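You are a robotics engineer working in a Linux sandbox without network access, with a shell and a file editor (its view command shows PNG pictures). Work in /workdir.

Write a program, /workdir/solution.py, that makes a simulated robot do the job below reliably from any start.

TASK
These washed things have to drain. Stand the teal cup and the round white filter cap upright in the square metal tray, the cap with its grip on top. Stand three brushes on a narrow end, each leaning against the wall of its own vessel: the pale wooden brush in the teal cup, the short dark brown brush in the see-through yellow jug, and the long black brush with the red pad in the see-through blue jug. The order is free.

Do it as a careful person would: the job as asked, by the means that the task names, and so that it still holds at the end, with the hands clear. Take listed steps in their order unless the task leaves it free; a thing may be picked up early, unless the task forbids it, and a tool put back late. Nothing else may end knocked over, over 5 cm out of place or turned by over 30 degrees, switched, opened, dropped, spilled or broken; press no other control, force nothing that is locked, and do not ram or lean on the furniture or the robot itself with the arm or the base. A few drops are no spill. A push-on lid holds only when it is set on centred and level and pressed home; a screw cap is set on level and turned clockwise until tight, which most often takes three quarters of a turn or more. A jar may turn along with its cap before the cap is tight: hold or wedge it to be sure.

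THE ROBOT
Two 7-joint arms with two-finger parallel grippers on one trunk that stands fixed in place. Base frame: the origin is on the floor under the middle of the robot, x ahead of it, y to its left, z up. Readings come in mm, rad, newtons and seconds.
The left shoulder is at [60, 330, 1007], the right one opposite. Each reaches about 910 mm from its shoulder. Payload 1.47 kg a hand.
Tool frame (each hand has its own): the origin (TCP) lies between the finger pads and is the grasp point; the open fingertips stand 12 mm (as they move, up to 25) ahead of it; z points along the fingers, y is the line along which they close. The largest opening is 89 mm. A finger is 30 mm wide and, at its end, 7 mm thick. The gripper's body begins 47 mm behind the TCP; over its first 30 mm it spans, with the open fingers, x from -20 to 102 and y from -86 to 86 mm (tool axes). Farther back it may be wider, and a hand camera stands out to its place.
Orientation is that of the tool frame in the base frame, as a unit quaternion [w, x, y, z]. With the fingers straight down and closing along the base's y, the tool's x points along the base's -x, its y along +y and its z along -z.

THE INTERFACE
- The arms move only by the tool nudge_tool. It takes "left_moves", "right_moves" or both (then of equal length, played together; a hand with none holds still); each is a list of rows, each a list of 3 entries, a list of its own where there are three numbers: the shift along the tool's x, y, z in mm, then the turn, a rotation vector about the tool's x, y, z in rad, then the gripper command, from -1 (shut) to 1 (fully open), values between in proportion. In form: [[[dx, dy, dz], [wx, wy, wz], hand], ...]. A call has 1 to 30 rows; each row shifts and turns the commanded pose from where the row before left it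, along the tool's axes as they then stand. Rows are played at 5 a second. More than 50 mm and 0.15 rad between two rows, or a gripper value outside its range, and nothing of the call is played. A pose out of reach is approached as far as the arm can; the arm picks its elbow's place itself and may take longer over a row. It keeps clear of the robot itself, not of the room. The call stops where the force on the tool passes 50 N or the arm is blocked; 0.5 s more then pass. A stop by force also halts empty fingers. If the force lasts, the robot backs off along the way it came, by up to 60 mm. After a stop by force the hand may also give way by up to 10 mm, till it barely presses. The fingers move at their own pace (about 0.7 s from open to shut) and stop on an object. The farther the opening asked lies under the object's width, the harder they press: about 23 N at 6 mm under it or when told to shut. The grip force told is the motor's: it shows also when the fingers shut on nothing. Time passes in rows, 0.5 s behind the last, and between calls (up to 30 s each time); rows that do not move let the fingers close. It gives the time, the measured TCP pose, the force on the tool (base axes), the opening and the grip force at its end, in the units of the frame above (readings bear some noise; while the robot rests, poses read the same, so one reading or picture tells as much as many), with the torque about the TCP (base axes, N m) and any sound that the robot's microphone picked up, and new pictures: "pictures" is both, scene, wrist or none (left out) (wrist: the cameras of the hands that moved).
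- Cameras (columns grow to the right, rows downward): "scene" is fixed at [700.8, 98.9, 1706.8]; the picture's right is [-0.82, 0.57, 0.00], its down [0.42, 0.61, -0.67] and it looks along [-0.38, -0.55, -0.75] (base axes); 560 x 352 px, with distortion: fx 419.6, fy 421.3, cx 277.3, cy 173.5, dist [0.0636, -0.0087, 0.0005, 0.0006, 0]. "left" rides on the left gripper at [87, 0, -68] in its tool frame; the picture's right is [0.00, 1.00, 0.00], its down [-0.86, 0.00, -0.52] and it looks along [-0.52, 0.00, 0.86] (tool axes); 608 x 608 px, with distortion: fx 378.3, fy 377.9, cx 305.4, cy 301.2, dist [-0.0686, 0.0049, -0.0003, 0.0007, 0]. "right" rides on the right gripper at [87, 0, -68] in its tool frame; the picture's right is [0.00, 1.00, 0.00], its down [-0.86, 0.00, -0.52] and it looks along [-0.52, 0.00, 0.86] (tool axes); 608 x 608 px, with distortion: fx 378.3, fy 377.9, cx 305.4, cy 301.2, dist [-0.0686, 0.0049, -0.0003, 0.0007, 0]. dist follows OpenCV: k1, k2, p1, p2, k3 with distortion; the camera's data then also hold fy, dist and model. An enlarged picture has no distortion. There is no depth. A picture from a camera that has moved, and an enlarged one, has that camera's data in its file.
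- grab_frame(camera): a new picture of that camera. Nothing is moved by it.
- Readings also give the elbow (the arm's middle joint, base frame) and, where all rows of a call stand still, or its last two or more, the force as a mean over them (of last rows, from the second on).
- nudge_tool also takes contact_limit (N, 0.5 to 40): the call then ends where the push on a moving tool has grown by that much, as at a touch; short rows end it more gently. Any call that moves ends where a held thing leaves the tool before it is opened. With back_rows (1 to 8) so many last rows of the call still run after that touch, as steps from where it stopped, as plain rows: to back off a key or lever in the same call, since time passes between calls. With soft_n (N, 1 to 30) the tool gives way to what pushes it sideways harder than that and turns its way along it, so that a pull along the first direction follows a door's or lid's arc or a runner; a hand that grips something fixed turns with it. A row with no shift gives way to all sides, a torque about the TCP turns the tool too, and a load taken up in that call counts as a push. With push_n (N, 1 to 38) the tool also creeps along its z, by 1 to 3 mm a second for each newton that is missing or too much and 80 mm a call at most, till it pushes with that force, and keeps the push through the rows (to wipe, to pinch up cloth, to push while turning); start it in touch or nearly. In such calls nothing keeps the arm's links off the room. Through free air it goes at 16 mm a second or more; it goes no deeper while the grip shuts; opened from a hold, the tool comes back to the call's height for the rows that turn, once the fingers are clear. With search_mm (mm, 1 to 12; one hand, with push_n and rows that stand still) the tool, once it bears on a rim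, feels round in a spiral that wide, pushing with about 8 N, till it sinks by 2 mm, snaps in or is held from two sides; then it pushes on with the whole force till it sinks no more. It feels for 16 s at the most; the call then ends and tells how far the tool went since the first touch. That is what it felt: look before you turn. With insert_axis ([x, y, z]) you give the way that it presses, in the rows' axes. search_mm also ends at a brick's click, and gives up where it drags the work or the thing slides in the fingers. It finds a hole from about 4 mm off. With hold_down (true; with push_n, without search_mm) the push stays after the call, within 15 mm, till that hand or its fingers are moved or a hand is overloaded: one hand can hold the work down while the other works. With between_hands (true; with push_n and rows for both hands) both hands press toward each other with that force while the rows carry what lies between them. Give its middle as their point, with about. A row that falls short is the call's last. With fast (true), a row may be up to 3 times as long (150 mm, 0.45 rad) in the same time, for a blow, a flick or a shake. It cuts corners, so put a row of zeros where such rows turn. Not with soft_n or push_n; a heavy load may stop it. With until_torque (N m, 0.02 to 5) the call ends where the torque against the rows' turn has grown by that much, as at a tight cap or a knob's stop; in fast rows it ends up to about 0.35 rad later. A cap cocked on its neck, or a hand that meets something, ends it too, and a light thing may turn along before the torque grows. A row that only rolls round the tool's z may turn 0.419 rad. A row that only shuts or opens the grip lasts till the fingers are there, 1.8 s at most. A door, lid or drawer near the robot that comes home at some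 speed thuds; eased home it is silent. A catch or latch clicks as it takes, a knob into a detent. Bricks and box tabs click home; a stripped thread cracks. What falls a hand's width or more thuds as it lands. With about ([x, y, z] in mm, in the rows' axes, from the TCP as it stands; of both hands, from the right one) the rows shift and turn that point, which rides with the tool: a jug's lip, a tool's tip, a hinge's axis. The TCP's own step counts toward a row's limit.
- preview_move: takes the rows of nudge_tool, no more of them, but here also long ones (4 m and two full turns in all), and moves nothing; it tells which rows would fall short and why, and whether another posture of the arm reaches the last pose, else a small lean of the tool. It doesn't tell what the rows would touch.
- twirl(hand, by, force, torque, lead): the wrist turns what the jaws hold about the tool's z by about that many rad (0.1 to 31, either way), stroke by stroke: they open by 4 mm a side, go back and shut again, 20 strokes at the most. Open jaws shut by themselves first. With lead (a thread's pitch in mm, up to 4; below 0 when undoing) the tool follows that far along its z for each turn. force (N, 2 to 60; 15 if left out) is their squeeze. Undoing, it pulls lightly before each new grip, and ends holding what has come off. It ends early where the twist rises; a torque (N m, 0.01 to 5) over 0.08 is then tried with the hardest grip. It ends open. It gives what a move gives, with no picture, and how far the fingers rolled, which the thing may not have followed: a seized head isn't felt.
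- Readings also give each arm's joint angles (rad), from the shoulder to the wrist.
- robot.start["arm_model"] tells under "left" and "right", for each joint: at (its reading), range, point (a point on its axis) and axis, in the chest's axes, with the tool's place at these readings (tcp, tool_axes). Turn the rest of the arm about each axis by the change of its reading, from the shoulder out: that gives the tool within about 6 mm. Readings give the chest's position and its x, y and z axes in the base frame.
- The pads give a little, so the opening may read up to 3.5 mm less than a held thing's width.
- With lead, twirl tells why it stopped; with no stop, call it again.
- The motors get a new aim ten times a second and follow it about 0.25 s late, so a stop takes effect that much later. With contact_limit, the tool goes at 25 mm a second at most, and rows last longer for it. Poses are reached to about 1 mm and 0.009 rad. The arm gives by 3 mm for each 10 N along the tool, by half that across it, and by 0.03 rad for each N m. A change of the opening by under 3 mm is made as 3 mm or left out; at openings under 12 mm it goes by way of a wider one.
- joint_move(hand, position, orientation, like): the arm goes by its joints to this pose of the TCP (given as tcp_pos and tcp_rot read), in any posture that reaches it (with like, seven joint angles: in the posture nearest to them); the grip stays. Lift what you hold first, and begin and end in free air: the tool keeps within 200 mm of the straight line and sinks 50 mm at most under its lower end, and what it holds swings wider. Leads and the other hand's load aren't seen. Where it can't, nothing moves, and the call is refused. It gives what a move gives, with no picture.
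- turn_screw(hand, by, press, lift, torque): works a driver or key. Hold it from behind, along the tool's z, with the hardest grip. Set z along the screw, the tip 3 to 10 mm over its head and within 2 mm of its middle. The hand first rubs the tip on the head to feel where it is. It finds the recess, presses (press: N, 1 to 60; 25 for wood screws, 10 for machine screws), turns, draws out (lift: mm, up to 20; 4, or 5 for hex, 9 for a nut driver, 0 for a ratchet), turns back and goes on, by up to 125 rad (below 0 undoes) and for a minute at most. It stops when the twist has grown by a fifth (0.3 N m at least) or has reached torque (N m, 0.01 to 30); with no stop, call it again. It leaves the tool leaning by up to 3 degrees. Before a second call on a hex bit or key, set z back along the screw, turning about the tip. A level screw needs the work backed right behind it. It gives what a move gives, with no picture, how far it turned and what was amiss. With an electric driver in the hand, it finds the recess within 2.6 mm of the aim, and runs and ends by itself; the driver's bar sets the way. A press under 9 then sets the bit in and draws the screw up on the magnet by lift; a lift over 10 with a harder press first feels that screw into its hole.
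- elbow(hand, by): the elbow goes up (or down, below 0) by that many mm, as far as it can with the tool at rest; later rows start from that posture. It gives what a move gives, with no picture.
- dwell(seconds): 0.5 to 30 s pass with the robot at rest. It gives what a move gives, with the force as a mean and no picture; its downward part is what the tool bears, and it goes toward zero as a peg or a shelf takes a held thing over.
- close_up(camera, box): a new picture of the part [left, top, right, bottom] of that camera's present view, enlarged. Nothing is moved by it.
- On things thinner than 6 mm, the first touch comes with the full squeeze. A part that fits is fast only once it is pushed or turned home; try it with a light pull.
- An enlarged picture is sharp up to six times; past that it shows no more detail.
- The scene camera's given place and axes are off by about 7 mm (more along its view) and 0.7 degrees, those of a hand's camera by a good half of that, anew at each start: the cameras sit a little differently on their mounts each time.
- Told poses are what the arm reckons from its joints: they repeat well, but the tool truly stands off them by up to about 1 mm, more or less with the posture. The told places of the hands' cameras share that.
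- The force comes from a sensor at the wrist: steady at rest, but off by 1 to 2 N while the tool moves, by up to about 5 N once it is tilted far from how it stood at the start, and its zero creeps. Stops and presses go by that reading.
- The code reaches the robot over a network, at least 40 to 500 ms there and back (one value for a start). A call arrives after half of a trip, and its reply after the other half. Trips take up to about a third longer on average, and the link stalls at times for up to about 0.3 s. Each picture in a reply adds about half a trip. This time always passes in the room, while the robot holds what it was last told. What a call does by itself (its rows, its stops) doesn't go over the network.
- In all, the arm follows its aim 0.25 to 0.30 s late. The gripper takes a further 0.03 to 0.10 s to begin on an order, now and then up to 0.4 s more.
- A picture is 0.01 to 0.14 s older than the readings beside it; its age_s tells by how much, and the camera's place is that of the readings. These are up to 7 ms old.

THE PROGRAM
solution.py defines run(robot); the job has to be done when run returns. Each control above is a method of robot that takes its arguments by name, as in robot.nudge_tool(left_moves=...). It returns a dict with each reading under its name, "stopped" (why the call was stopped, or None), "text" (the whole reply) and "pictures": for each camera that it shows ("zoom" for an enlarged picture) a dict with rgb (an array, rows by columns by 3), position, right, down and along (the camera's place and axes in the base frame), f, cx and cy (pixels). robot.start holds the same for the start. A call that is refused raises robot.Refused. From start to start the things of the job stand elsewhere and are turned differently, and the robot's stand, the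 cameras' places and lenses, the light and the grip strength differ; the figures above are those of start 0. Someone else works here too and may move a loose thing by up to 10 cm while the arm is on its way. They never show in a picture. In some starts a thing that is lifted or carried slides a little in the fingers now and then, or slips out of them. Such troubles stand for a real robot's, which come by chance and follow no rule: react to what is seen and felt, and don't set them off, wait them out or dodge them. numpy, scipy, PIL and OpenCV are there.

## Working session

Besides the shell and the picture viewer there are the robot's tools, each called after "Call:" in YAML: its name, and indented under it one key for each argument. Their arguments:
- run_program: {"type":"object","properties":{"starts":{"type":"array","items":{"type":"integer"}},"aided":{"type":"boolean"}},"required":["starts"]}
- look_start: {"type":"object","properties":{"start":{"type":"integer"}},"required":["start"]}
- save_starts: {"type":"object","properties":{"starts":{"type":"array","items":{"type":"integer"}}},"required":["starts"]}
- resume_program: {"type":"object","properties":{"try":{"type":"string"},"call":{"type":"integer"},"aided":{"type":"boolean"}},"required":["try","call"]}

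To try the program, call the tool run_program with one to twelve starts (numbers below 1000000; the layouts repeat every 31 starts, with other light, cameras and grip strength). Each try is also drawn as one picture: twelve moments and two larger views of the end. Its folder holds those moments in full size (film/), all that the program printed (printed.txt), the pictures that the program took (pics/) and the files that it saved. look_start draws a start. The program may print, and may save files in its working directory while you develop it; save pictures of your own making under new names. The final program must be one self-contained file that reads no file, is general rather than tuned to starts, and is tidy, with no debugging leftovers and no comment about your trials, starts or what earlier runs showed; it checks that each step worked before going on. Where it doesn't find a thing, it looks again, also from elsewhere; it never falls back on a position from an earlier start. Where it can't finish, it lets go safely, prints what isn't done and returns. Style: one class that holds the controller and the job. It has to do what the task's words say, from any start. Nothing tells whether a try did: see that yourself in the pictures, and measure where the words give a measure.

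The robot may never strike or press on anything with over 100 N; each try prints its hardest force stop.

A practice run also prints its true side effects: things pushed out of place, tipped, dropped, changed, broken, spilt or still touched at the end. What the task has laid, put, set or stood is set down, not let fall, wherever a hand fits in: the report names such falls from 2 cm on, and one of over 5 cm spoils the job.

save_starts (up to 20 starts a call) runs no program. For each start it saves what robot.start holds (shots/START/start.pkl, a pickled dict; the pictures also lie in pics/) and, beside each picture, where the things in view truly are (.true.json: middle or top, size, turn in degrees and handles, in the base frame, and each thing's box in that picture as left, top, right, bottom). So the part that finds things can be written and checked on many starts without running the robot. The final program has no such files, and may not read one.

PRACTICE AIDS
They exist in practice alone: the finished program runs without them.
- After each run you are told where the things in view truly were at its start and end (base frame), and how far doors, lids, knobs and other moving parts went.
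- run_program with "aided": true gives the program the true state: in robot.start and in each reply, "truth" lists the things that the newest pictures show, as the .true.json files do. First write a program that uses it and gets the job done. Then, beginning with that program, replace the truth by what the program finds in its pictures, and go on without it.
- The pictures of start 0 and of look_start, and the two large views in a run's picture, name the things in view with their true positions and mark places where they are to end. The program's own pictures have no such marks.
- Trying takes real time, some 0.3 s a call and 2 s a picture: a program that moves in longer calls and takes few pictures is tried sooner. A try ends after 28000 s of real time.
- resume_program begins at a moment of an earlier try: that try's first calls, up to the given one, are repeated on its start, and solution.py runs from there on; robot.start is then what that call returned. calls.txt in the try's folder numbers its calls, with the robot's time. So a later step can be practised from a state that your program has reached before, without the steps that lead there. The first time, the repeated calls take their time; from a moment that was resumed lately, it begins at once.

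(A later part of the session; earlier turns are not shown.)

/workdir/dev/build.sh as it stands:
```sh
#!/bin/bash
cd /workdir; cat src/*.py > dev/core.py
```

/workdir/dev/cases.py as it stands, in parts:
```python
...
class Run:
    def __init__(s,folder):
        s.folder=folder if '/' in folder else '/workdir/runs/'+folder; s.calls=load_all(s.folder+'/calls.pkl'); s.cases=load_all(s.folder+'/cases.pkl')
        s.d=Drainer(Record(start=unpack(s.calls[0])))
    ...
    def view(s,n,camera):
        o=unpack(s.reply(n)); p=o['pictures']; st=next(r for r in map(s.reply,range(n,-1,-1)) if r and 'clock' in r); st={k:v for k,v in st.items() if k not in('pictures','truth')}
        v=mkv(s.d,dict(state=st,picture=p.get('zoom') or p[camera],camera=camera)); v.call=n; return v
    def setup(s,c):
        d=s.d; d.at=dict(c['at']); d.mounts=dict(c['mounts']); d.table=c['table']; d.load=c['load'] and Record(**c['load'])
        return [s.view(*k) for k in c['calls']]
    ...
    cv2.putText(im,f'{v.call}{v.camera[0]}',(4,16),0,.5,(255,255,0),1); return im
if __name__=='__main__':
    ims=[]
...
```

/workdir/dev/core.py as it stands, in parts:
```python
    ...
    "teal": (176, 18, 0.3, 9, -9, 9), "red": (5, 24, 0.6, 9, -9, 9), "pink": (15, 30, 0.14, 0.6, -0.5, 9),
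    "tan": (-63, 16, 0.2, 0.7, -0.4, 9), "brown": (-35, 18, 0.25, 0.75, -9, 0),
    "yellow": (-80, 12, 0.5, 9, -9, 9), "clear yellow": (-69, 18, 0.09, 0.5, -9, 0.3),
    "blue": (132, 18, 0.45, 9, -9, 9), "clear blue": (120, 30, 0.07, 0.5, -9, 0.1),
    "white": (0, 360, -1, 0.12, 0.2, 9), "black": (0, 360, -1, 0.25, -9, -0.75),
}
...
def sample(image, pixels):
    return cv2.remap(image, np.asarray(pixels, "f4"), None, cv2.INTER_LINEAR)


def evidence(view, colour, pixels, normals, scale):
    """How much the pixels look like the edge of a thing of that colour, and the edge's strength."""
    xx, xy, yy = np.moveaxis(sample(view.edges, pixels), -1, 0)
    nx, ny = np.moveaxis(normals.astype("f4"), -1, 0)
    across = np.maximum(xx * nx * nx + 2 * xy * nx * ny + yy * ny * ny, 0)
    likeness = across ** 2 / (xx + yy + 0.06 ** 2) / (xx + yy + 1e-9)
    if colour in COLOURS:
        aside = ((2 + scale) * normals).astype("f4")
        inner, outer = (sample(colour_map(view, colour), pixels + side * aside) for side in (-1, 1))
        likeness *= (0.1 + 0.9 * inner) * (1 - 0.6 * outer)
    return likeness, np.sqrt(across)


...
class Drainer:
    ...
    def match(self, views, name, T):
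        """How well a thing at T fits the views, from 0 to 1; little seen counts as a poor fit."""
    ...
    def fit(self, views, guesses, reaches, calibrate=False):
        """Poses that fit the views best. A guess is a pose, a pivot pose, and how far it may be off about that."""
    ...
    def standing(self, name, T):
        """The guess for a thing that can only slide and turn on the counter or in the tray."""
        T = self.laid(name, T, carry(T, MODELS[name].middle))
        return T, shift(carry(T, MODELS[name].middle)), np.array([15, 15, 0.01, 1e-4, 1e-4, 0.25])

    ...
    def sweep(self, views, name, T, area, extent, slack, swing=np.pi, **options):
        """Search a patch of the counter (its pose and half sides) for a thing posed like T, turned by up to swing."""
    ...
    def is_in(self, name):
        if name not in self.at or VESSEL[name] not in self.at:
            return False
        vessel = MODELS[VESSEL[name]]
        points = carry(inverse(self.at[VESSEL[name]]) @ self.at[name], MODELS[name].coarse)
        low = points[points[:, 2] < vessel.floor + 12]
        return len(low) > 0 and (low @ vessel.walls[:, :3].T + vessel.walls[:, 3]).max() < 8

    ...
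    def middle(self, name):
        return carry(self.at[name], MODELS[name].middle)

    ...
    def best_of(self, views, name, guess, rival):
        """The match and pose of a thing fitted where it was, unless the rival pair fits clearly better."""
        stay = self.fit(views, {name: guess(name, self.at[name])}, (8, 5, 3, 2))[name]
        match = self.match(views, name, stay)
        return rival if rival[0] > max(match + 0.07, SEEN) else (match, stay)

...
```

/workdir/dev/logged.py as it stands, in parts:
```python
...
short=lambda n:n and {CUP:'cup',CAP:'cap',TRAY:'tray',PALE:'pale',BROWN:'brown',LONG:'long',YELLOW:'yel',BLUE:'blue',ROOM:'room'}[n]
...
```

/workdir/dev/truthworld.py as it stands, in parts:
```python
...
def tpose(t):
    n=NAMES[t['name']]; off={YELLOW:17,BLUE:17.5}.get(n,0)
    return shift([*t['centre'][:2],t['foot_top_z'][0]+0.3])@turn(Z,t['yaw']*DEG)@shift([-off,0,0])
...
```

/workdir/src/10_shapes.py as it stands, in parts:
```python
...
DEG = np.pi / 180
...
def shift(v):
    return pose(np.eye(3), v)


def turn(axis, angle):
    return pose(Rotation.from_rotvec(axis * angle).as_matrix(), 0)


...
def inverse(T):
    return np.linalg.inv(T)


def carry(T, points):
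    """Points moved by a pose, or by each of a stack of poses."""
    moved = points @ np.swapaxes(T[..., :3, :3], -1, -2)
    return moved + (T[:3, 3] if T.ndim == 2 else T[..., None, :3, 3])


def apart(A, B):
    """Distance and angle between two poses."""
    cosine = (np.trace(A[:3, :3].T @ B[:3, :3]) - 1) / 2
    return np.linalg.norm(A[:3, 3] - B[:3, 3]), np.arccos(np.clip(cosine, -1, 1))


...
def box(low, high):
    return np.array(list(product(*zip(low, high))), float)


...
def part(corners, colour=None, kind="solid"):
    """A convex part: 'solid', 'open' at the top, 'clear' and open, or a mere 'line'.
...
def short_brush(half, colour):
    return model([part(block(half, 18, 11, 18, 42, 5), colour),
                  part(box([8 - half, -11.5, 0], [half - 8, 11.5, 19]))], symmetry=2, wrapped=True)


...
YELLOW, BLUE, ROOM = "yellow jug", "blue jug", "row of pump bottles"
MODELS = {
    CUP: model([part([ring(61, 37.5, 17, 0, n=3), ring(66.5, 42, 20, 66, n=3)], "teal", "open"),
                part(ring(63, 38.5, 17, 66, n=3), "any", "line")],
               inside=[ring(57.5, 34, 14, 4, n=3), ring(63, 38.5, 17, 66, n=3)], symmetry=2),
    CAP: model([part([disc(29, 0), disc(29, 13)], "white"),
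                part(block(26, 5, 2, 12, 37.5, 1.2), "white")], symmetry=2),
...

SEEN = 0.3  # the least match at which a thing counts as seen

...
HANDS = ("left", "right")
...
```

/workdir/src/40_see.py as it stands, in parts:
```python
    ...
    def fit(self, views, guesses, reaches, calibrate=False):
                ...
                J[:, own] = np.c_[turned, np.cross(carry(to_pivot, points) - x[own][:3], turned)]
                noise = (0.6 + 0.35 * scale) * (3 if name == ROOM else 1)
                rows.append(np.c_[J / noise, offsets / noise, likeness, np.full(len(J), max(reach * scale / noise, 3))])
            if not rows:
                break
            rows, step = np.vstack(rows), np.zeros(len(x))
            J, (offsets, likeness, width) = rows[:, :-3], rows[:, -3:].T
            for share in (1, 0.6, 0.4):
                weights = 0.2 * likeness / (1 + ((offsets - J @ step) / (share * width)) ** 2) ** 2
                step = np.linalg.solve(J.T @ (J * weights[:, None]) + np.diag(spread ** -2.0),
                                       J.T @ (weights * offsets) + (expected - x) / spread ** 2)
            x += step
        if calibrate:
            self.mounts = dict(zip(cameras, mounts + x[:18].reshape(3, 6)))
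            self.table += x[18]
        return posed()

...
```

View /workdir/viz/a.png

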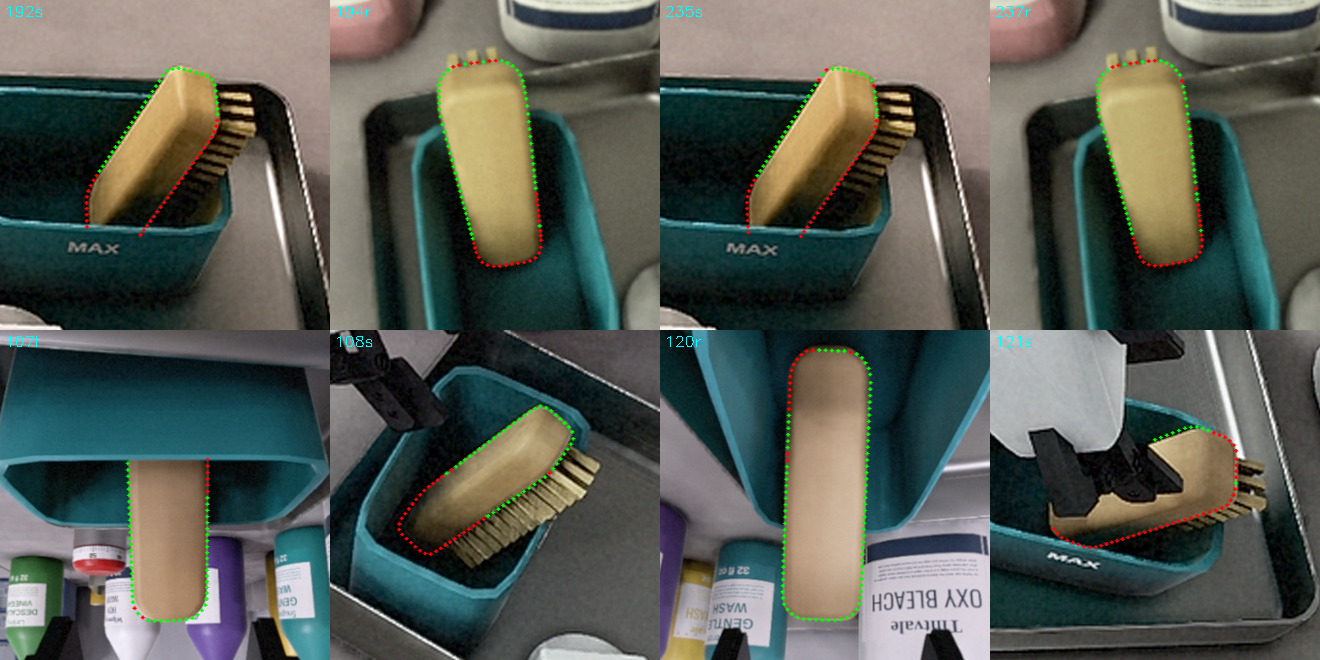

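```bash
cd /workdir/dev && grep -A12 "PLAN pale" ../runs/013_start18/log.txt | tail -8 | cut -c1-80; cat > geo.py <<'E'
from cases import *
def terms(name,Tv,Tb):
    v=MODELS[VESSEL[name]]; T=inverse(Tv)@Tb; P=carry(T,MODELS[name].points); up=P[(P[:,2]>v.rim/2)&(P[:,2]<v.rim)]
    if not len(up): return 'out'
    return f"lean {np.arccos(abs(T[2,0]))/DEG:.0f} floor {P[:,2].min()-v.floor:.1f} gap {-(up@v.walls[:,:3].T+v.walls[:,3]).max():.1f}"
def true_pose(n,t,near):
    if t['tilt']<1.5: return tpose(t)
    best=[]
    for s,k,flip in product((1,-1),(0,1),(0,1)):
        T=turn(Z,t['yaw']*DEG+k*np.pi)@turn(Y,s*t['tilt']*DEG)@turn(Z,flip*np.pi); T=shift(t['centre']-carry(T,MODELS[n].middle))@T; best.append((apart(T,near)[1],T))
    return min(best,key=lambda p:p[0])[1]
if __name__=='__main__':
  for f in sorted(glob.glob('/workdir/runs/'+sys.argv[1])):
    R=Run(f); out=[]
    for n in LEANS:
        cs=[c for c in R.cases if c['name']==n]; c=cs[-1]; t=c['truth']
        Tb=true_pose(n,t[n],c['result'][1]); out.append(f"{short(n)}: true {terms(n,tpose(t[VESSEL[n]]),Tb)} / est {terms(n,c['at'][VESSEL[n]],c['result'][1])}".replace('lean ','L').replace('floor ','F').replace('gap ','G'))
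    print(f.split('start')[-1],' | '.join(out))
E
python geo.py '013*'; python - <<'E'
import json
for t in json.load(open('/workdir/shots/13/pics/000_scene.true.json'))['things']:
    if 'brush' in t['name'] or 'cup' in t['name']: print(t)
E
```

```text
#98    see pale ls m0.46 mv1.3 e(-2,0,-1) tilt 77/76
#98    see cup ls m0.66 mv3.3 e(-2,3,1)
#98    seat shift 3.4 w35.9
#102    see pale ls m0.31 rival0.31@22 mv3.6 e(-1,-1,-2) tilt 78/75
#102    see cup ls m0.53 mv3.9 e(-3,1,1)
#102    seat shift 4.9 w35.9
#105    grip 58 -> 58.0 0.1N touch=True dz-2.4
#108    see cup ls m0.63 mv1.6 e(-3,2,1)
12 pale: true L15 F1.3 G2.1 / est L14 F3.5 G5.0 | brown: true L17 F0.5 G-1.2 / est L16 F-3.6 G-0.5 | long: true L13 F0.6 G1.3 / est L13 F-0.5 G-0.9
13 pale: true L14 F1.0 G0.3 / est L14 F2.0 G0.3 | brown: true L16 F1.2 G-1.4 / est L17 F-0.7 G0.4 | long: true L14 F1.4 G-0.9 / est L14 F-2.2 G1.2
14 pale: true L14 F-0.0 G-0.4 / est L15 F2.1 G2.3 | brown: true L16 F0.2 G2.4 / est L16 F-1.0 G-0.8 | long: true L13 F1.0 G1.1 / est L14 F-2.2 G1.4
17 pale: true L22 F-0.4 G-0.8 / est L21 F1.8 G1.6 | brown: true L15 F-0.1 G3.3 / est L15 F-0.8 G0.3 | long: true L15 F0.5 G0.3 / est L15 F1.4 G-0.8
18 pale: true L22 F-0.4 G-0.2 / est L21 F-1.5 G0.3 | brown: true L16 F1.2 G2.1 / est L15 F-3.4 G2.3 | long: true L16 F0.9 G-0.9 / est L16 F-0.9 G-2.1
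24 pale: true L15 F1.3 G-0.6 / est L12 F-1.2 G-2.1 | brown: true L16 F1.2 G1.6 / est L8 F-4.5 G2.1 | long: true L13 F1.0 G2.0 / est L13 F-1.6 G2.0
25 pale: true L22 F-0.4 G-0.6 / est L20 F13.3 G6.4 | brown: true L17 F1.5 G1.9 / est L13 F-5.0 G0.4 | long: true L28 F1.2 G-0.5 / est L27 F1.6 G4.1
5 pale: true L22 F-0.4 G2.7 / est L23 F3.8 G3.4 | brown: true L11 F1.0 G1.8 / est L11 F1.8 G3.8 | long: true out / est out
{'name': 'clothes brush', 'centre': [510.0, -65.0, 915.0], 'size': [245.0, 60.0, 21.0], 'yaw': 89.0, 'tilt': 0, 'foot_top_z': [904.0, 925.0], 'box': [252, 169, 290, 242]}
{'name': 'suede brush', 'centre': [612.0, 12.0, 925.0], 'size': [100.0, 36.0, 42.0], 'yaw': -3.0, 'tilt': 0, 'foot_top_z': [904.0, 946.0], 'box': [303, 169, 346, 181]}
{'name': 'steam water cup', 'centre': [620.0, -81.0, 938.0], 'size': [134.0, 84.0, 66.0], 'yaw': -1.0, 'tilt': 0, 'foot_top_z': [904.0, 971.0], 'box': [293, 177, 359, 227]}
{'name': 'collar brush', 'centre': [468.0, -261.0, 925.0], 'size': [120.0, 36.0, 42.0], 'yaw': 91.0, 'tilt': 0, 'foot_top_z': [904.0, 946.0], 'box': [221, 230, 252, 290]}
```

```bash
cd /workdir/dev && cat > trace.py <<'E'
from cases import *
R=Run(sys.argv[1]); a,b=map(int,sys.argv[2:4]); names=[n for n in MODELS if short(n) in sys.argv[4:]]
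for n in range(a,b+1):
    m,k,o=R.calls[n]
    if m in('grab_frame','close_up') or not o: continue
    h='left' if 'left_moves' in k or k.get('hand')=='left' else 'right'
    print(n,f"rows{len(k.get(h+'_moves',[]))} cl{k.get('contact_limit')}",o[h+'_tcp_pos'],'w',o[h+'_gripper_width'],'F',o[h+'_ft_force'],*[f"{short(NAMES[t['name']])}{np.array(t['centre']).astype(int)} y{t['yaw']:.0f} t{t['tilt']:.0f}" for x in names for t in o.get('truth',[]) if NAMES.get(t['name'])==x],'STOP' if o['stopped'] else '')
E
python trace.py 013_start18 95 107 pale cup; python trace.py 013_start13 141 151 long blue;  python trace.py 013_start17 94 113 pale cup
```

```text
95 rows30 clNone [646.2, 374.0, 1099.2] w 35.9 F [0.0, -0.3, -0.5] cup[650 377 940] y49 t0 pale[ 656  369 1054] y-56 t75 
96 rows3 clNone [648.9, 377.2, 1099.7] w 35.9 F [0.5, -0.1, -0.4] cup[650 377 940] y49 t0 pale[ 658  371 1055] y-46 t76 
99 rows1 clNone [646.5, 378.1, 1100.7] w 35.9 F [0.5, -0.1, -0.4] cup[650 377 940] y49 t0 pale[ 656  373 1056] y-47 t75 
100 rows10 cl5 [646.3, 380.3, 1024.6] w 35.9 F [0.2, 0.1, 0.0] cup[650 377 940] y49 t0 pale[655 375 980] y-47 t75 
103 rows4 clNone [651.3, 372.3, 1020.7] w 35.9 F [0.4, 0.1, -0.2] cup[650 377 940] y49 t0 pale[660 369 976] y-45 t73 
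104 rows15 cl3 [652.3, 373.4, 1014.2] w 35.9 F [0.5, -0.3, 0.7] cup[650 377 940] y49 t0 pale[660 370 969] y-45 t73 STOP
105 rows2 clNone [652.3, 373.5, 1014.2] w 58.0 F [0.3, 0.2, 0.5] cup[650 377 940] y49 t0 pale[662 370 967] y-41 t68 
106 rows7 clNone [616.3, 403.2, 1052.5] w 58.0 F [0.7, -0.2, 0.0] cup[650 377 940] y49 t0 pale[662 370 967] y-41 t68 
143 rows1 clNone [811.3, -31.9, 1224.5] w 45.2 F [-0.7, -1.0, -0.3] long[ 817  -30 1162] y21 t77 blue[788 -56 962] y-116 t0 
144 rows15 cl5 [811.4, -31.6, 1100.3] w 45.2 F [-0.5, -1.1, -0.3] long[ 816  -29 1037] y20 t77 blue[788 -56 962] y-116 t0 
147 rows4 clNone [820.8, -27.0, 1095.7] w 45.2 F [-0.9, -1.1, -0.2] long[ 826  -25 1033] y20 t77 blue[789 -51 962] y-122 t0 
148 rows15 cl3 [820.9, -27.0, 1093.2] w 45.2 F [-0.5, -0.8, 1.3] long[ 826  -25 1030] y20 t77 blue[789 -51 962] y-122 t0 STOP
149 rows2 clNone [820.9, -27.0, 1093.2] w 67.3 F [-0.7, -1.3, 0.6] long[ 827  -24 1030] y20 t76 blue[789 -51 962] y-122 t0 
150 rows7 clNone [771.3, -44.8, 1121.2] w 67.3 F [-0.7, -0.9, 0.3] long[ 827  -24 1030] y20 t76 blue[789 -51 962] y-122 t0 
95 rows2 clNone [520.2, -266.3, 934.7] w 61.9 F [0.0, -0.3, 0.2] cup[ 727 -392  930] y-111 t0 pale[ 561 -269  914] y-6 t0 
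96 rows2 clNone [520.2, -266.2, 934.5] w 36.0 F [-0.1, -0.1, 0.3] cup[ 727 -392  930] y-111 t0 pale[ 561 -270  914] y-5 t0 
97 rows4 clNone [519.3, -266.5, 979.6] w 36.0 F [0.1, 0.0, -0.5] cup[ 727 -392  930] y-111 t0 pale[ 560 -270  959] y-5 t0 
98 rows30 clNone [728.2, -393.6, 1105.4] w 36.0 F [0.0, -0.2, -0.8] cup[ 727 -392  930] y-111 t0 pale[ 740 -398 1059] y157 t80 
99 rows3 clNone [727.4, -392.0, 1089.8] w 36.0 F [0.4, -0.4, -0.7] cup[ 727 -392  930] y-111 t0 pale[ 739 -397 1043] y160 t80 
102 rows3 clNone [724.0, -390.4, 1094.5] w 36.0 F [0.3, -0.4, -0.6] cup[ 727 -392  930] y-111 t0 pale[ 730 -393 1047] y161 t73 
105 rows1 clNone [725.2, -392.0, 1092.0] w 36.0 F [0.1, -0.4, -1.0] cup[ 727 -392  930] y-111 t0 pale[ 733 -395 1045] y160 t75 
106 rows10 cl5 [724.8, -390.5, 1016.7] w 36.0 F [0.4, -0.5, -0.8] cup[ 727 -392  930] y-111 t0 pale[ 733 -394  969] y160 t75 
109 rows4 clNone [731.1, -393.7, 1012.0] w 36.0 F [0.1, -0.3, -0.5] cup[ 727 -392  930] y-111 t0 pale[ 739 -397  965] y160 t75 
110 rows14 cl3 [731.3, -393.7, 1006.2] w 36.0 F [0.5, -0.6, 0.5] cup[ 727 -392  930] y-111 t0 pale[ 739 -397  959] y160 t75 STOP
111 rows2 clNone [731.2, -393.7, 1006.2] w 58.1 F [0.4, -0.6, 0.1] cup[ 727 -392  930] y-112 t0 pale[ 740 -398  957] y158 t68 
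112 rows7 clNone [692.7, -378.3, 1049.3] w 58.1 F [0.3, -0.4, 0.1] cup[ 727 -392  930] y-112 t0 pale[ 740 -398  957] y158 t68 
```

```bash
cd /workdir/dev && cat > tcal.py <<'E'
from cases import *
for f in sys.argv[1:]:
    R=Run(f); c=R.cases[0]; d=R.d; R.setup(c)
    calls=[(n,'scene' if k[0]=='close_up' else k[1]['camera']) for n,k in enumerate(R.calls) if n and n<c['calls'][0][0] and k[0] in('close_up','grab_frame') and not(k[0]=='grab_frame' and k[1]['camera']=='scene')]
    V=[R.view(*k) for k in calls]; at0=dict(d.at); m0=dict(d.mounts); t0=d.table
    show=lambda w:print(f,w,np.r_[d.mounts['scene'][:3],d.mounts['scene'][3:]/DEG].round(1),round(d.table,1),' '.join(f"{d.match([v for v in V if v.camera=='scene'],n,T):.2f}" for n,T in d.at.items()))
    show('run')
    for names in (list(at0),[n for n in at0 if n!=ROOM]):
        d.at=dict(at0); d.mounts=dict(m0); d.table=t0
        for k in range(2): d.at.update(d.fit(V,{n:d.standing(n,d.at[n]) for n in names},(8,5,3,2,2),True)); show(len(names))
E
python tcal.py 013_start25 013_start17
```

```text
013_start25 run [34.1 47.5 -8.1  1.5 -1.4  2.5] 892.4 0.17 0.61 0.43 0.55 0.57 0.42 0.57 0.32 0.25
013_start25 9 [ 5.6 14.6 -5.1 -0.5  0.1  0.4] 892.8 0.38 0.80 0.67 0.63 0.62 0.47 0.59 0.56 0.47
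013_start25 9 [ 1.7  5.3 -6.4 -1.1  0.4 -0.1] 892.5 0.47 0.79 0.73 0.62 0.62 0.45 0.61 0.59 0.48
013_start25 8 [ 5.7 13.8 -5.5 -0.5  0.1  0.4] 892.9 0.40 0.81 0.67 0.63 0.62 0.46 0.59 0.56 0.47
013_start25 8 [ 2.6  4.8 -6.7 -1.1  0.4 -0.1] 892.6 0.39 0.79 0.73 0.62 0.62 0.46 0.61 0.59 0.48
013_start17 run [  4.9   0.2 -16.5   1.3   0.4  -0.1] 893.2 0.37 0.70 0.84 0.42 0.36 0.46 0.63 0.46 0.26
013_start17 9 [  0.1   0.5 -15.3   1.3   0.4  -0.1] 892.4 0.36 0.70 0.84 0.42 0.37 0.47 0.63 0.46 0.26
013_start17 9 [ -0.1   0.5 -15.3   1.3   0.5  -0.1] 892.4 0.36 0.70 0.84 0.42 0.37 0.47 0.62 0.46 0.26
013_start17 8 [  0.1   0.5 -15.1   1.3   0.5  -0.1] 892.4 0.18 0.70 0.84 0.42 0.37 0.47 0.63 0.46 0.26
013_start17 8 [  0.1   0.6 -15.1   1.4   0.4  -0.1] 892.4 0.18 0.71 0.84 0.42 0.37 0.47 0.63 0.47 0.26
```

```bash
cd /workdir && python - <<'E'
def sub(path,a,b,count=1):
    s=open(path).read(); assert a in s,(path,a); open(path,'w').write(s.replace(a,b,count))
p='src/20_pictures.py'
sub(p,'"tan": (-63, 16, 0.2, 0.7, -0.4, 9)','"tan": (-63, 18, 0.2, 0.8, -1.6, 9)')
sub(p,'"white": (0, 360, -1, 0.12, 0.2, 9)','"white": (0, 360, -1, 0.12, -0.6, 9)')
sub(p,'''        likeness *= (0.1''','''        if colour == "white":  # in the shade it is grey, but still lighter than what lies round it
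            outer = 1.5 * np.clip(1 - (sample(view.light, pixels - aside) - sample(view.light, pixels + aside)) / 0.2, 0, 1)
        likeness *= (0.1''')
sub('src/10_shapes.py','''part(box([8 - half, -11.5, 0], [half - 8, 11.5, 19]))]''','''part(box([8 - half, -11.5, 0], [half - 8, 11.5, 19]), "tan")]''')
E
bash dev/build.sh; cat > dev/bench.py <<'E'
from geo import *
import core,collections
def polish(R):
    c=R.cases[0]; d=R.d; R.setup(c)
    V=[R.view(n,'scene' if k[0]=='close_up' else k[1]['camera']) for n,k in enumerate(R.calls) if n and n<c['calls'][0][0] and k[0] in('close_up','grab_frame') and not(k[0]=='grab_frame' and k[1]['camera']=='scene')]
    for k in range(2): d.at.update(d.fit(V,{n:d.standing(n,d.at[n]) for n in d.at},(8,5,3,2,2),True))
    for c in R.cases: c['mounts']=d.mounts; c['table']=d.table
    return V
def items(pattern,names):
    for f in sorted(glob.glob('/workdir/runs/'+pattern)):
        R=Run(f); polish(R); seen=collections.Counter()
        for c in R.cases:
            n=c['name']
            if short(n) not in names or (c['load'] and c['load']['name']==n): continue
            t=c['truth'][n]; near=c['result'][1]
            if np.linalg.norm(carry(near,MODELS[n].middle)-t['centre'])>12: continue
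            R.d.at=c['at']; kind=(short(n),'in' if R.d.is_in(n) else 'out',''.join(k[1][0] for k in c['calls']).replace('l','w').replace('r','w')[:3]); seen[kind]+=1
            if seen[kind]<=1: yield R,c,kind
if __name__=='__main__':
    res=collections.defaultdict(list)
    exec(sys.argv[3] if len(sys.argv)>3 else '')
    for R,c,kind in items(sys.argv[1],sys.argv[2].split(',')):
        d=R.d; V=R.setup(c); n=c['name']; d.at[n]=c['result'][1]; t=c['truth'][n]
        m,T=d.best_of(V,n,d.resting,(0,None)); e=np.linalg.norm(carry(T,MODELS[n].middle)-t['centre']); te=abs(np.arccos(min(T[2,2],1))/DEG-t['tilt']); false=0
        for s in (-1,1):
            fm,F=d.sweep(V,n,T,shift(d.middle(n)+s*150*d.at[ROOM][:3,1]),(115,115),6,swing=.7)
            if np.linalg.norm(carry(F,MODELS[n].middle)-t['centre'])>35: false=max(false,fm)
        res[kind].append((m,false,e,te))
    for k,v in sorted(res.items()):
        v=np.array(v); print(*k,'| true',' '.join(f'{100*x:.0f}' for x in v[:,0]),'| false',' '.join(f'{100*x:.0f}' for x in v[:,1]),f'| err {v[:,2].mean():.1f} max {v[:,2].max():.1f} tilt {v[:,3].mean():.1f} max {v[:,3].max():.0f}')
E
cd dev; (python bench.py '013*' cap,pale,brown > /tmp/b1.txt &); python bench.py '013*' cap,pale,brown 'COLOURS["tan"]=(-63,16,.2,.7,-.4,9); MODELS[PALE].parts[1].colour=MODELS[BROWN].parts[1].colour=None; COLOURS["white"]=(0,360,-1,.12,.1,9)' > /tmp/b0.txt; sleep 15; echo NEW; cat /tmp/b1.txt; echo OLD; cat /tmp/b0.txt
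```

```text
NEW
brown in sss | true 23 48 46 44 46 35 53 | false 23 28 27 24 0 15 37 | err 6.1 max 9.6 tilt 1.7 max 4
brown in sw | true 26 38 44 34 49 43 41 45 | false 13 19 14 16 0 0 8 14 | err 6.4 max 13.7 tilt 1.9 max 7
brown in sww | true 29 | false 11 | err 6.2 max 6.2 tilt 1.5 max 2
brown in ws | true 28 50 40 43 35 21 43 | false 17 22 15 20 0 0 19 | err 4.4 max 6.5 tilt 0.9 max 2
brown out sss | true 40 48 54 30 47 53 58 70 | false 18 12 21 9 0 0 25 0 | err 6.2 max 12.8 tilt 0.0 max 0
brown out sw | true 41 | false 21 | err 6.3 max 6.3 tilt 0.7 max 1
brown out w | true 57 63 66 42 40 27 61 32 | false 31 16 34 14 0 0 32 17 | err 7.8 max 23.8 tilt 0.0 max 0
brown out ws | true 46 51 63 31 47 20 62 27 | false 26 8 21 9 0 0 23 15 | err 5.4 max 6.7 tilt 0.0 max 0
cap in sss | true 35 38 39 45 48 48 48 58 | false 19 40 31 24 0 0 45 15 | err 5.7 max 10.5 tilt 0.3 max 1
cap in sw | true 46 48 46 30 59 10 46 52 | false 11 30 16 18 0 15 37 16 | err 4.7 max 6.8 tilt 0.3 max 1
cap in sww | true 55 48 36 49 | false 14 16 18 50 | err 4.3 max 6.5 tilt 0.5 max 1
cap in ws | true 57 53 57 52 49 28 61 | false 40 34 34 20 0 0 12 | err 4.9 max 9.5 tilt 0.3 max 0
cap out sss | true 42 54 38 54 72 61 42 64 | false 21 23 30 28 0 0 25 19 | err 5.8 max 12.1 tilt 0.0 max 0
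cap out w | true 24 65 52 54 51 13 62 56 | false 24 14 24 31 0 28 16 23 | err 3.2 max 5.8 tilt 0.0 max 0
cap out ws | true 55 70 48 53 61 8 69 74 | false 14 18 30 23 0 36 18 15 | err 3.6 max 6.4 tilt 0.0 max 0
pale in sss | true 48 51 41 40 45 51 47 36 | false 18 33 42 6 0 0 38 4 | err 6.9 max 11.4 tilt 2.4 max 6
pale in sw | true 54 52 53 48 54 27 50 53 | false 14 20 17 11 0 0 19 11 | err 5.5 max 8.0 tilt 0.7 max 2
pale in w | true 36 29 | false 9 8 | err 7.9 max 9.8 tilt 1.1 max 2
pale in ws | true 50 45 44 51 35 29 49 50 | false 13 14 21 23 0 0 22 21 | err 4.9 max 8.7 tilt 1.1 max 3
pale out sss | true 49 68 56 40 61 48 46 62 | false 16 0 0 10 0 0 16 7 | err 6.0 max 11.7 tilt 0.0 max 0
pale out sw | true 48 76 | false 15 11 | err 4.5 max 5.2 tilt 0.1 max 0
pale out w | true 19 28 32 70 69 21 68 69 | false 10 21 0 12 0 0 27 32 | err 7.2 max 18.7 tilt 0.0 max 0
pale out ws | true 31 40 28 53 62 42 64 64 | false 9 0 0 9 0 0 19 11 | err 5.3 max 12.2 tilt 0.0 max 0
OLD
brown in sss | true 26 68 60 60 55 39 58 | false 18 34 29 25 0 11 41 | err 5.8 max 9.6 tilt 1.6 max 4
brown in sw | true 30 45 54 41 48 54 43 54 | false 11 15 13 15 0 0 6 17 | err 6.5 max 14.1 tilt 1.8 max 7
brown in sww | true 30 | false 9 | err 6.3 max 6.3 tilt 1.1 max 1
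brown in ws | true 29 59 45 48 43 26 48 | false 13 24 14 17 0 0 22 | err 4.9 max 7.3 tilt 0.7 max 2
brown out sss | true 54 58 64 34 57 65 63 72 | false 27 14 24 16 0 0 29 0 | err 6.3 max 13.1 tilt 0.0 max 0
brown out sw | true 48 | false 18 | err 6.2 max 6.2 tilt 0.3 max 0
brown out w | true 55 62 66 42 43 26 62 35 | false 30 3 35 10 0 0 33 22 | err 7.9 max 24.1 tilt 0.0 max 0
brown out ws | true 54 57 69 34 49 21 67 31 | false 21 10 25 8 0 0 25 0 | err 5.6 max 7.0 tilt 0.0 max 0
cap in sss | true 23 34 26 25 34 40 38 46 | false 7 12 25 27 0 0 9 10 | err 5.8 max 10.6 tilt 0.3 max 1
cap in sw | true 25 43 31 16 35 7 32 36 | false 11 32 7 29 0 0 13 9 | err 4.6 max 6.7 tilt 0.3 max 1
cap in sww | true 33 24 16 31 | false 5 17 27 26 | err 4.7 max 6.7 tilt 0.5 max 1
cap in ws | true 47 49 49 37 37 24 35 | false 26 23 17 30 0 0 3 | err 5.0 max 10.3 tilt 0.3 max 0
cap out sss | true 33 50 31 37 69 53 39 50 | false 19 16 17 21 0 0 32 15 | err 5.8 max 12.1 tilt 0.0 max 0
cap out w | true 33 54 31 37 34 11 53 39 | false 15 13 7 25 0 19 8 14 | err 3.5 max 6.9 tilt 0.0 max 0
cap out ws | true 50 68 42 45 59 37 65 64 | false 21 12 16 19 0 11 22 10 | err 4.5 max 10.8 tilt 0.0 max 0
pale in sss | true 41 42 52 33 45 45 41 48 | false 12 35 37 10 0 0 39 6 | err 8.0 max 14.9 tilt 2.9 max 7
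pale in sw | true 42 43 45 40 41 29 46 48 | false 10 17 14 6 0 0 18 5 | err 5.5 max 7.4 tilt 0.6 max 2
pale in w | true 45 34 | false 13 10 | err 8.1 max 9.6 tilt 1.3 max 2
pale in ws | true 44 40 38 42 34 29 48 44 | false 13 14 22 19 0 0 20 13 | err 5.3 max 13.2 tilt 1.9 max 4
pale out sss | true 39 49 46 41 74 60 63 53 | false 12 29 18 0 0 0 21 6 | err 5.8 max 11.7 tilt 0.0 max 0
pale out sw | true 40 66 | false 20 9 | err 4.7 max 5.6 tilt 0.1 max 0
pale out w | true 32 10 7 53 45 25 58 50 | false 15 5 3 13 0 0 27 36 | err 6.4 max 15.4 tilt 0.0 max 0
pale out ws | true 31 26 14 53 66 50 72 60 | false 7 18 14 9 0 0 18 9 | err 5.4 max 14.1 tilt 0.0 max 0
```

```bash
cd /workdir/dev && cat > /tmp/t.py <<'E'
import sys; sys.path.insert(0,'/workdir/dev')
from bench import *
for f in ('013_start13','013_start24'):
    R=Run(f); c=R.cases[0]; print(c['table'],c['mounts']); V=polish(R); d=R.d; print([(v.call,v.camera) for v in V]); print(d.table,d.mounts)
    print([(short(n),(d.middle(n)-c['truth'][n]['centre']).round()) for n in d.at if n!=ROOM])
E
python /tmp/t.py
```

```text
904.6049799408893 {'scene': array([-3.4,  6.2, -2.9, -0. , -0. , -0. ]), 'left': array([ 6. ,  0.5,  7.4, -0. , -0. ,  0. ]), 'right': array([ 2.8, -1. ,  4.7, -0. , -0. ,  0. ])}
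[(7, 'scene'), (8, 'scene'), (9, 'scene'), (11, 'left'), (13, 'left'), (15, 'left'), (19, 'right'), (21, 'right'), (23, 'right')]
904.2942809160762 {'scene': array([-6.2,  6.2, -1.1,  0. , -0. ,  0. ]), 'left': array([ 6.1,  5.3,  6.4,  0. , -0. ,  0. ]), 'right': array([ 0.1,  0.1,  4.4, -0. , -0. ,  0. ])}
[('cup', array([-2.,  2., -1.])), ('tray', array([-2., -0., -1.])), ('pale', array([-3.,  2.,  0.])), ('brown', array([-3.,  1.,  0.])), ('long', array([-2.,  1., -1.])), ('yel', array([-3.,  3., -1.])), ('blue', array([-2., -0., -0.])), ('cap', array([-3.,  2.,  0.]))]
893.2491221541148 {'scene': array([ 0.8, -2.7, -2.9,  0. , -0. ,  0. ]), 'left': array([ 4.2,  3.1, -6.4,  0. ,  0. , -0. ]), 'right': array([  5.5,   0.1, -11. ,   0. ,  -0. ,  -0. ])}
[(6, 'scene'), (7, 'scene'), (8, 'scene'), (10, 'left'), (12, 'left'), (16, 'right'), (18, 'right'), (20, 'right')]
895.9240886712385 {'scene': array([  2. ,   0.8, -16.9,   0. ,  -0. ,   0. ]), 'left': array([ -1.1,  14.4, -12. ,   0. ,   0. ,  -0. ]), 'right': array([ -6.1,  -0.6, -14.8,  -0. ,  -0. ,  -0. ])}
[('cup', array([ 1., 12.,  3.])), ('tray', array([-1.,  9.,  2.])), ('pale', array([-1., 13.,  3.])), ('brown', array([ 1., 12.,  3.])), ('long', array([-0., 11.,  2.])), ('yel', array([ 2., 13.,  3.])), ('blue', array([ 2., 10.,  2.])), ('cap', array([-1., 12.,  3.]))]
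```

```bash
cd /workdir && python - <<'E'
def sub(path,a,b,count=1):
    s=open(path).read(); assert a in s,(path,a); open(path,'w').write(s.replace(a,b,count))
sub('src/40_see.py','weights = 0.2 * likeness','weights = TRUST * likeness')
sub('src/10_shapes.py','SEEN = 0.3  #','TRUST = 0.2  # the weight of one outline point; their errors are far from independent\nSEEN = 0.3  #')
sub('dev/bench.py','''    for k in range(2): d.at''','''    if first: V+=[R.view(0,h) for h in HANDS]
    for k in range(2): d.at''')
sub('dev/bench.py','def polish(R):','def polish(R,first=True):')
E
bash dev/build.sh; cd dev; cat > /tmp/t.py <<'E'
import sys; sys.path.insert(0,'/workdir/dev')
from bench import *
for f in sorted(glob.glob('/workdir/runs/013*'))[int(sys.argv[1])::2]:
    R=Run(f); c=R.cases[0]; m,t=c['mounts'],c['table']; out=[]
    for first in (1,0):
      for w in (.2,.06,.02):
        core.TRUST=w; c['mounts'],c['table']=m,t; polish(R,first); d=R.d
        e=np.array([d.middle(n)-c['truth'][n]['centre'] for n in d.at if n!=ROOM]); out.append(f'{np.linalg.norm(e,axis=1).mean():.1f}')
      out.append('|')
    print(f[-7:],*out)
E
(python /tmp/t.py 0 > /tmp/o0 &) ; python /tmp/t.py 1; sleep 5; cat /tmp/o0
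```

```text
start13 1.3 1.2 1.2 | 3.1 2.8 2.3 |
start17 2.1 2.1 2.0 | 2.6 2.5 2.2 |
start24 1.6 1.7 2.4 | 12.0 6.1 3.4 |
_start5 1.8 1.9 1.9 | 3.3 2.5 1.9 |
start12 1.8 1.8 1.7 | 6.8 3.9 2.8 |
start14 1.0 1.0 1.1 | 4.5 3.8 2.4 |
start18 2.0 1.9 2.0 | 6.9 4.8 3.9 |
start25 1.3 1.3 1.3 | 3.6 2.6 1.8 |
```

```bash
cd /workdir && sed -i 's/^TRUST = 0.2 /TRUST = 0.05 /' src/10_shapes.py && bash dev/build.sh; cd dev; (python bench.py '013*' cap,pale,brown > /tmp/b1.txt &); python bench.py '013*' pale,brown,long 'MODELS[PALE].parts[1].colour=MODELS[BROWN].parts[1].colour=None' > /tmp/b0.txt; sleep 15; echo NEW; grep -v sww /tmp/b1.txt; echo OLD; grep -v "sww\|out sw" /tmp/b0.txt
```

```text
NEW
brown in sss | true 22 48 46 45 45 35 53 | false 22 25 18 24 0 13 33 | err 3.9 max 8.0 tilt 1.6 max 4
brown in sw | true 27 41 44 36 51 42 42 45 | false 10 15 15 14 0 0 8 13 | err 3.3 max 8.0 tilt 1.8 max 8
brown in ws | true 37 53 53 54 39 54 47 | false 13 21 15 21 0 0 18 | err 3.0 max 4.6 tilt 0.9 max 2
brown out sss | true 39 48 53 29 50 53 59 70 | false 16 11 21 10 0 0 23 0 | err 2.3 max 3.6 tilt 0.0 max 0
brown out sw | true 39 | false 15 | err 4.9 max 4.9 tilt 0.3 max 0
brown out w | true 58 61 64 38 40 61 61 30 | false 31 14 29 14 0 0 32 0 | err 2.4 max 5.6 tilt 0.0 max 0
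brown out ws | true 52 54 59 33 53 58 66 61 | false 21 8 24 8 0 0 32 27 | err 1.9 max 4.0 tilt 0.0 max 0
cap in sss | true 38 35 36 44 50 47 37 58 | false 20 39 31 20 0 0 42 17 | err 1.9 max 2.7 tilt 0.3 max 1
cap in sw | true 53 49 44 36 63 54 44 57 | false 15 23 18 17 0 0 38 16 | err 1.4 max 1.9 tilt 0.3 max 1
cap in ws | true 61 53 58 52 55 63 68 | false 16 18 30 24 0 0 12 | err 1.5 max 2.0 tilt 0.3 max 0
cap out sss | true 42 54 38 54 72 57 49 63 | false 21 23 25 27 0 0 24 18 | err 1.6 max 3.5 tilt 0.0 max 0
cap out w | true 59 65 52 54 54 33 61 58 | false 24 15 18 23 0 0 14 21 | err 1.5 max 2.3 tilt 0.0 max 0
cap out ws | true 62 73 66 58 78 54 70 73 | false 20 19 21 23 0 0 18 16 | err 1.2 max 1.8 tilt 0.0 max 0
pale in sss | true 49 52 33 41 45 51 45 38 | false 14 30 41 5 0 0 35 5 | err 4.8 max 8.7 tilt 2.6 max 6
pale in sw | true 58 52 52 48 55 54 49 59 | false 11 18 23 10 0 0 20 8 | err 2.5 max 3.7 tilt 0.7 max 2
pale in w | true 55 43 | false 12 5 | err 5.6 max 8.6 tilt 1.3 max 2
pale in ws | true 54 48 49 52 55 55 56 59 | false 14 15 19 23 0 0 23 17 | err 2.5 max 3.9 tilt 1.0 max 3
pale out sss | true 48 67 55 39 61 49 48 62 | false 9 0 0 0 0 0 16 7 | err 1.4 max 2.3 tilt 0.0 max 0
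pale out sw | true 49 78 | false 17 11 | err 1.7 max 2.2 tilt 0.1 max 0
pale out w | true 52 24 27 68 71 47 69 71 | false 13 17 14 11 0 0 16 36 | err 4.3 max 12.6 tilt 0.0 max 0
pale out ws | true 54 45 50 53 67 56 67 63 | false 0 0 0 0 0 0 12 11 | err 1.5 max 2.2 tilt 0.0 max 0
OLD
brown in sss | true 26 68 60 60 54 39 57 | false 18 32 24 26 0 11 25 | err 3.8 max 8.0 tilt 1.5 max 4
brown in sw | true 30 50 52 43 50 52 44 54 | false 10 14 12 15 0 0 8 17 | err 3.3 max 7.9 tilt 1.8 max 8
brown in ws | true 40 62 61 60 44 62 52 | false 12 21 14 15 0 0 17 | err 3.0 max 4.3 tilt 0.9 max 2
brown out sss | true 54 57 64 33 59 64 63 71 | false 23 0 24 16 0 0 28 0 | err 2.2 max 3.4 tilt 0.0 max 0
brown out w | true 57 59 64 38 44 61 62 28 | false 30 6 28 9 0 0 34 0 | err 2.5 max 5.8 tilt 0.0 max 0
brown out ws | true 61 61 65 37 58 63 66 66 | false 25 9 27 8 0 0 31 32 | err 1.9 max 4.1 tilt 0.0 max 0
long in sss | true 52 40 51 42 27 39 40 | false 50 27 34 36 0 0 20 | err 5.0 max 9.5 tilt 1.4 max 4
long in sw | true 39 52 53 43 39 46 40 | false 30 20 23 28 0 0 11 | err 2.7 max 4.1 tilt 0.5 max 2
long in w | true 62 | false 18 | err 5.5 max 5.5 tilt 2.8 max 3
long in ws | true 60 44 53 45 51 42 40 | false 34 24 20 29 0 0 18 | err 2.6 max 4.7 tilt 0.6 max 3
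long out sss | true 50 50 35 49 72 51 51 62 | false 20 0 0 0 0 0 29 33 | err 1.3 max 2.0 tilt 0.0 max 0
long out w | true 57 31 37 40 64 28 34 61 | false 33 21 0 10 0 0 19 37 | err 2.0 max 3.3 tilt 0.0 max 0
long out ws | true 52 42 41 47 64 35 41 56 | false 0 0 0 0 0 0 22 0 | err 1.9 max 3.4 tilt 0.0 max 0
pale in sss | true 57 58 61 45 45 50 50 46 | false 19 35 49 6 0 0 41 4 | err 5.0 max 11.1 tilt 2.2 max 7
pale in sw | true 65 59 58 54 53 54 52 67 | false 13 21 27 7 0 0 21 7 | err 2.6 max 3.5 tilt 0.8 max 3
pale in w | true 59 39 | false 10 7 | err 5.8 max 8.9 tilt 1.7 max 2
pale in ws | true 64 52 54 58 55 57 61 65 | false 14 19 24 20 0 0 23 11 | err 2.7 max 5.2 tilt 1.1 max 3
pale out sss | true 62 70 58 50 65 58 56 65 | false 10 0 0 0 0 0 15 0 | err 1.4 max 2.3 tilt 0.0 max 0
pale out w | true 54 35 33 68 71 50 69 72 | false 0 12 17 11 0 0 15 34 | err 3.8 max 9.2 tilt 0.0 max 0
pale out ws | true 65 52 53 60 71 62 71 67 | false 6 20 25 10 0 0 0 8 | err 1.6 max 2.2 tilt 0.0 max 0
```

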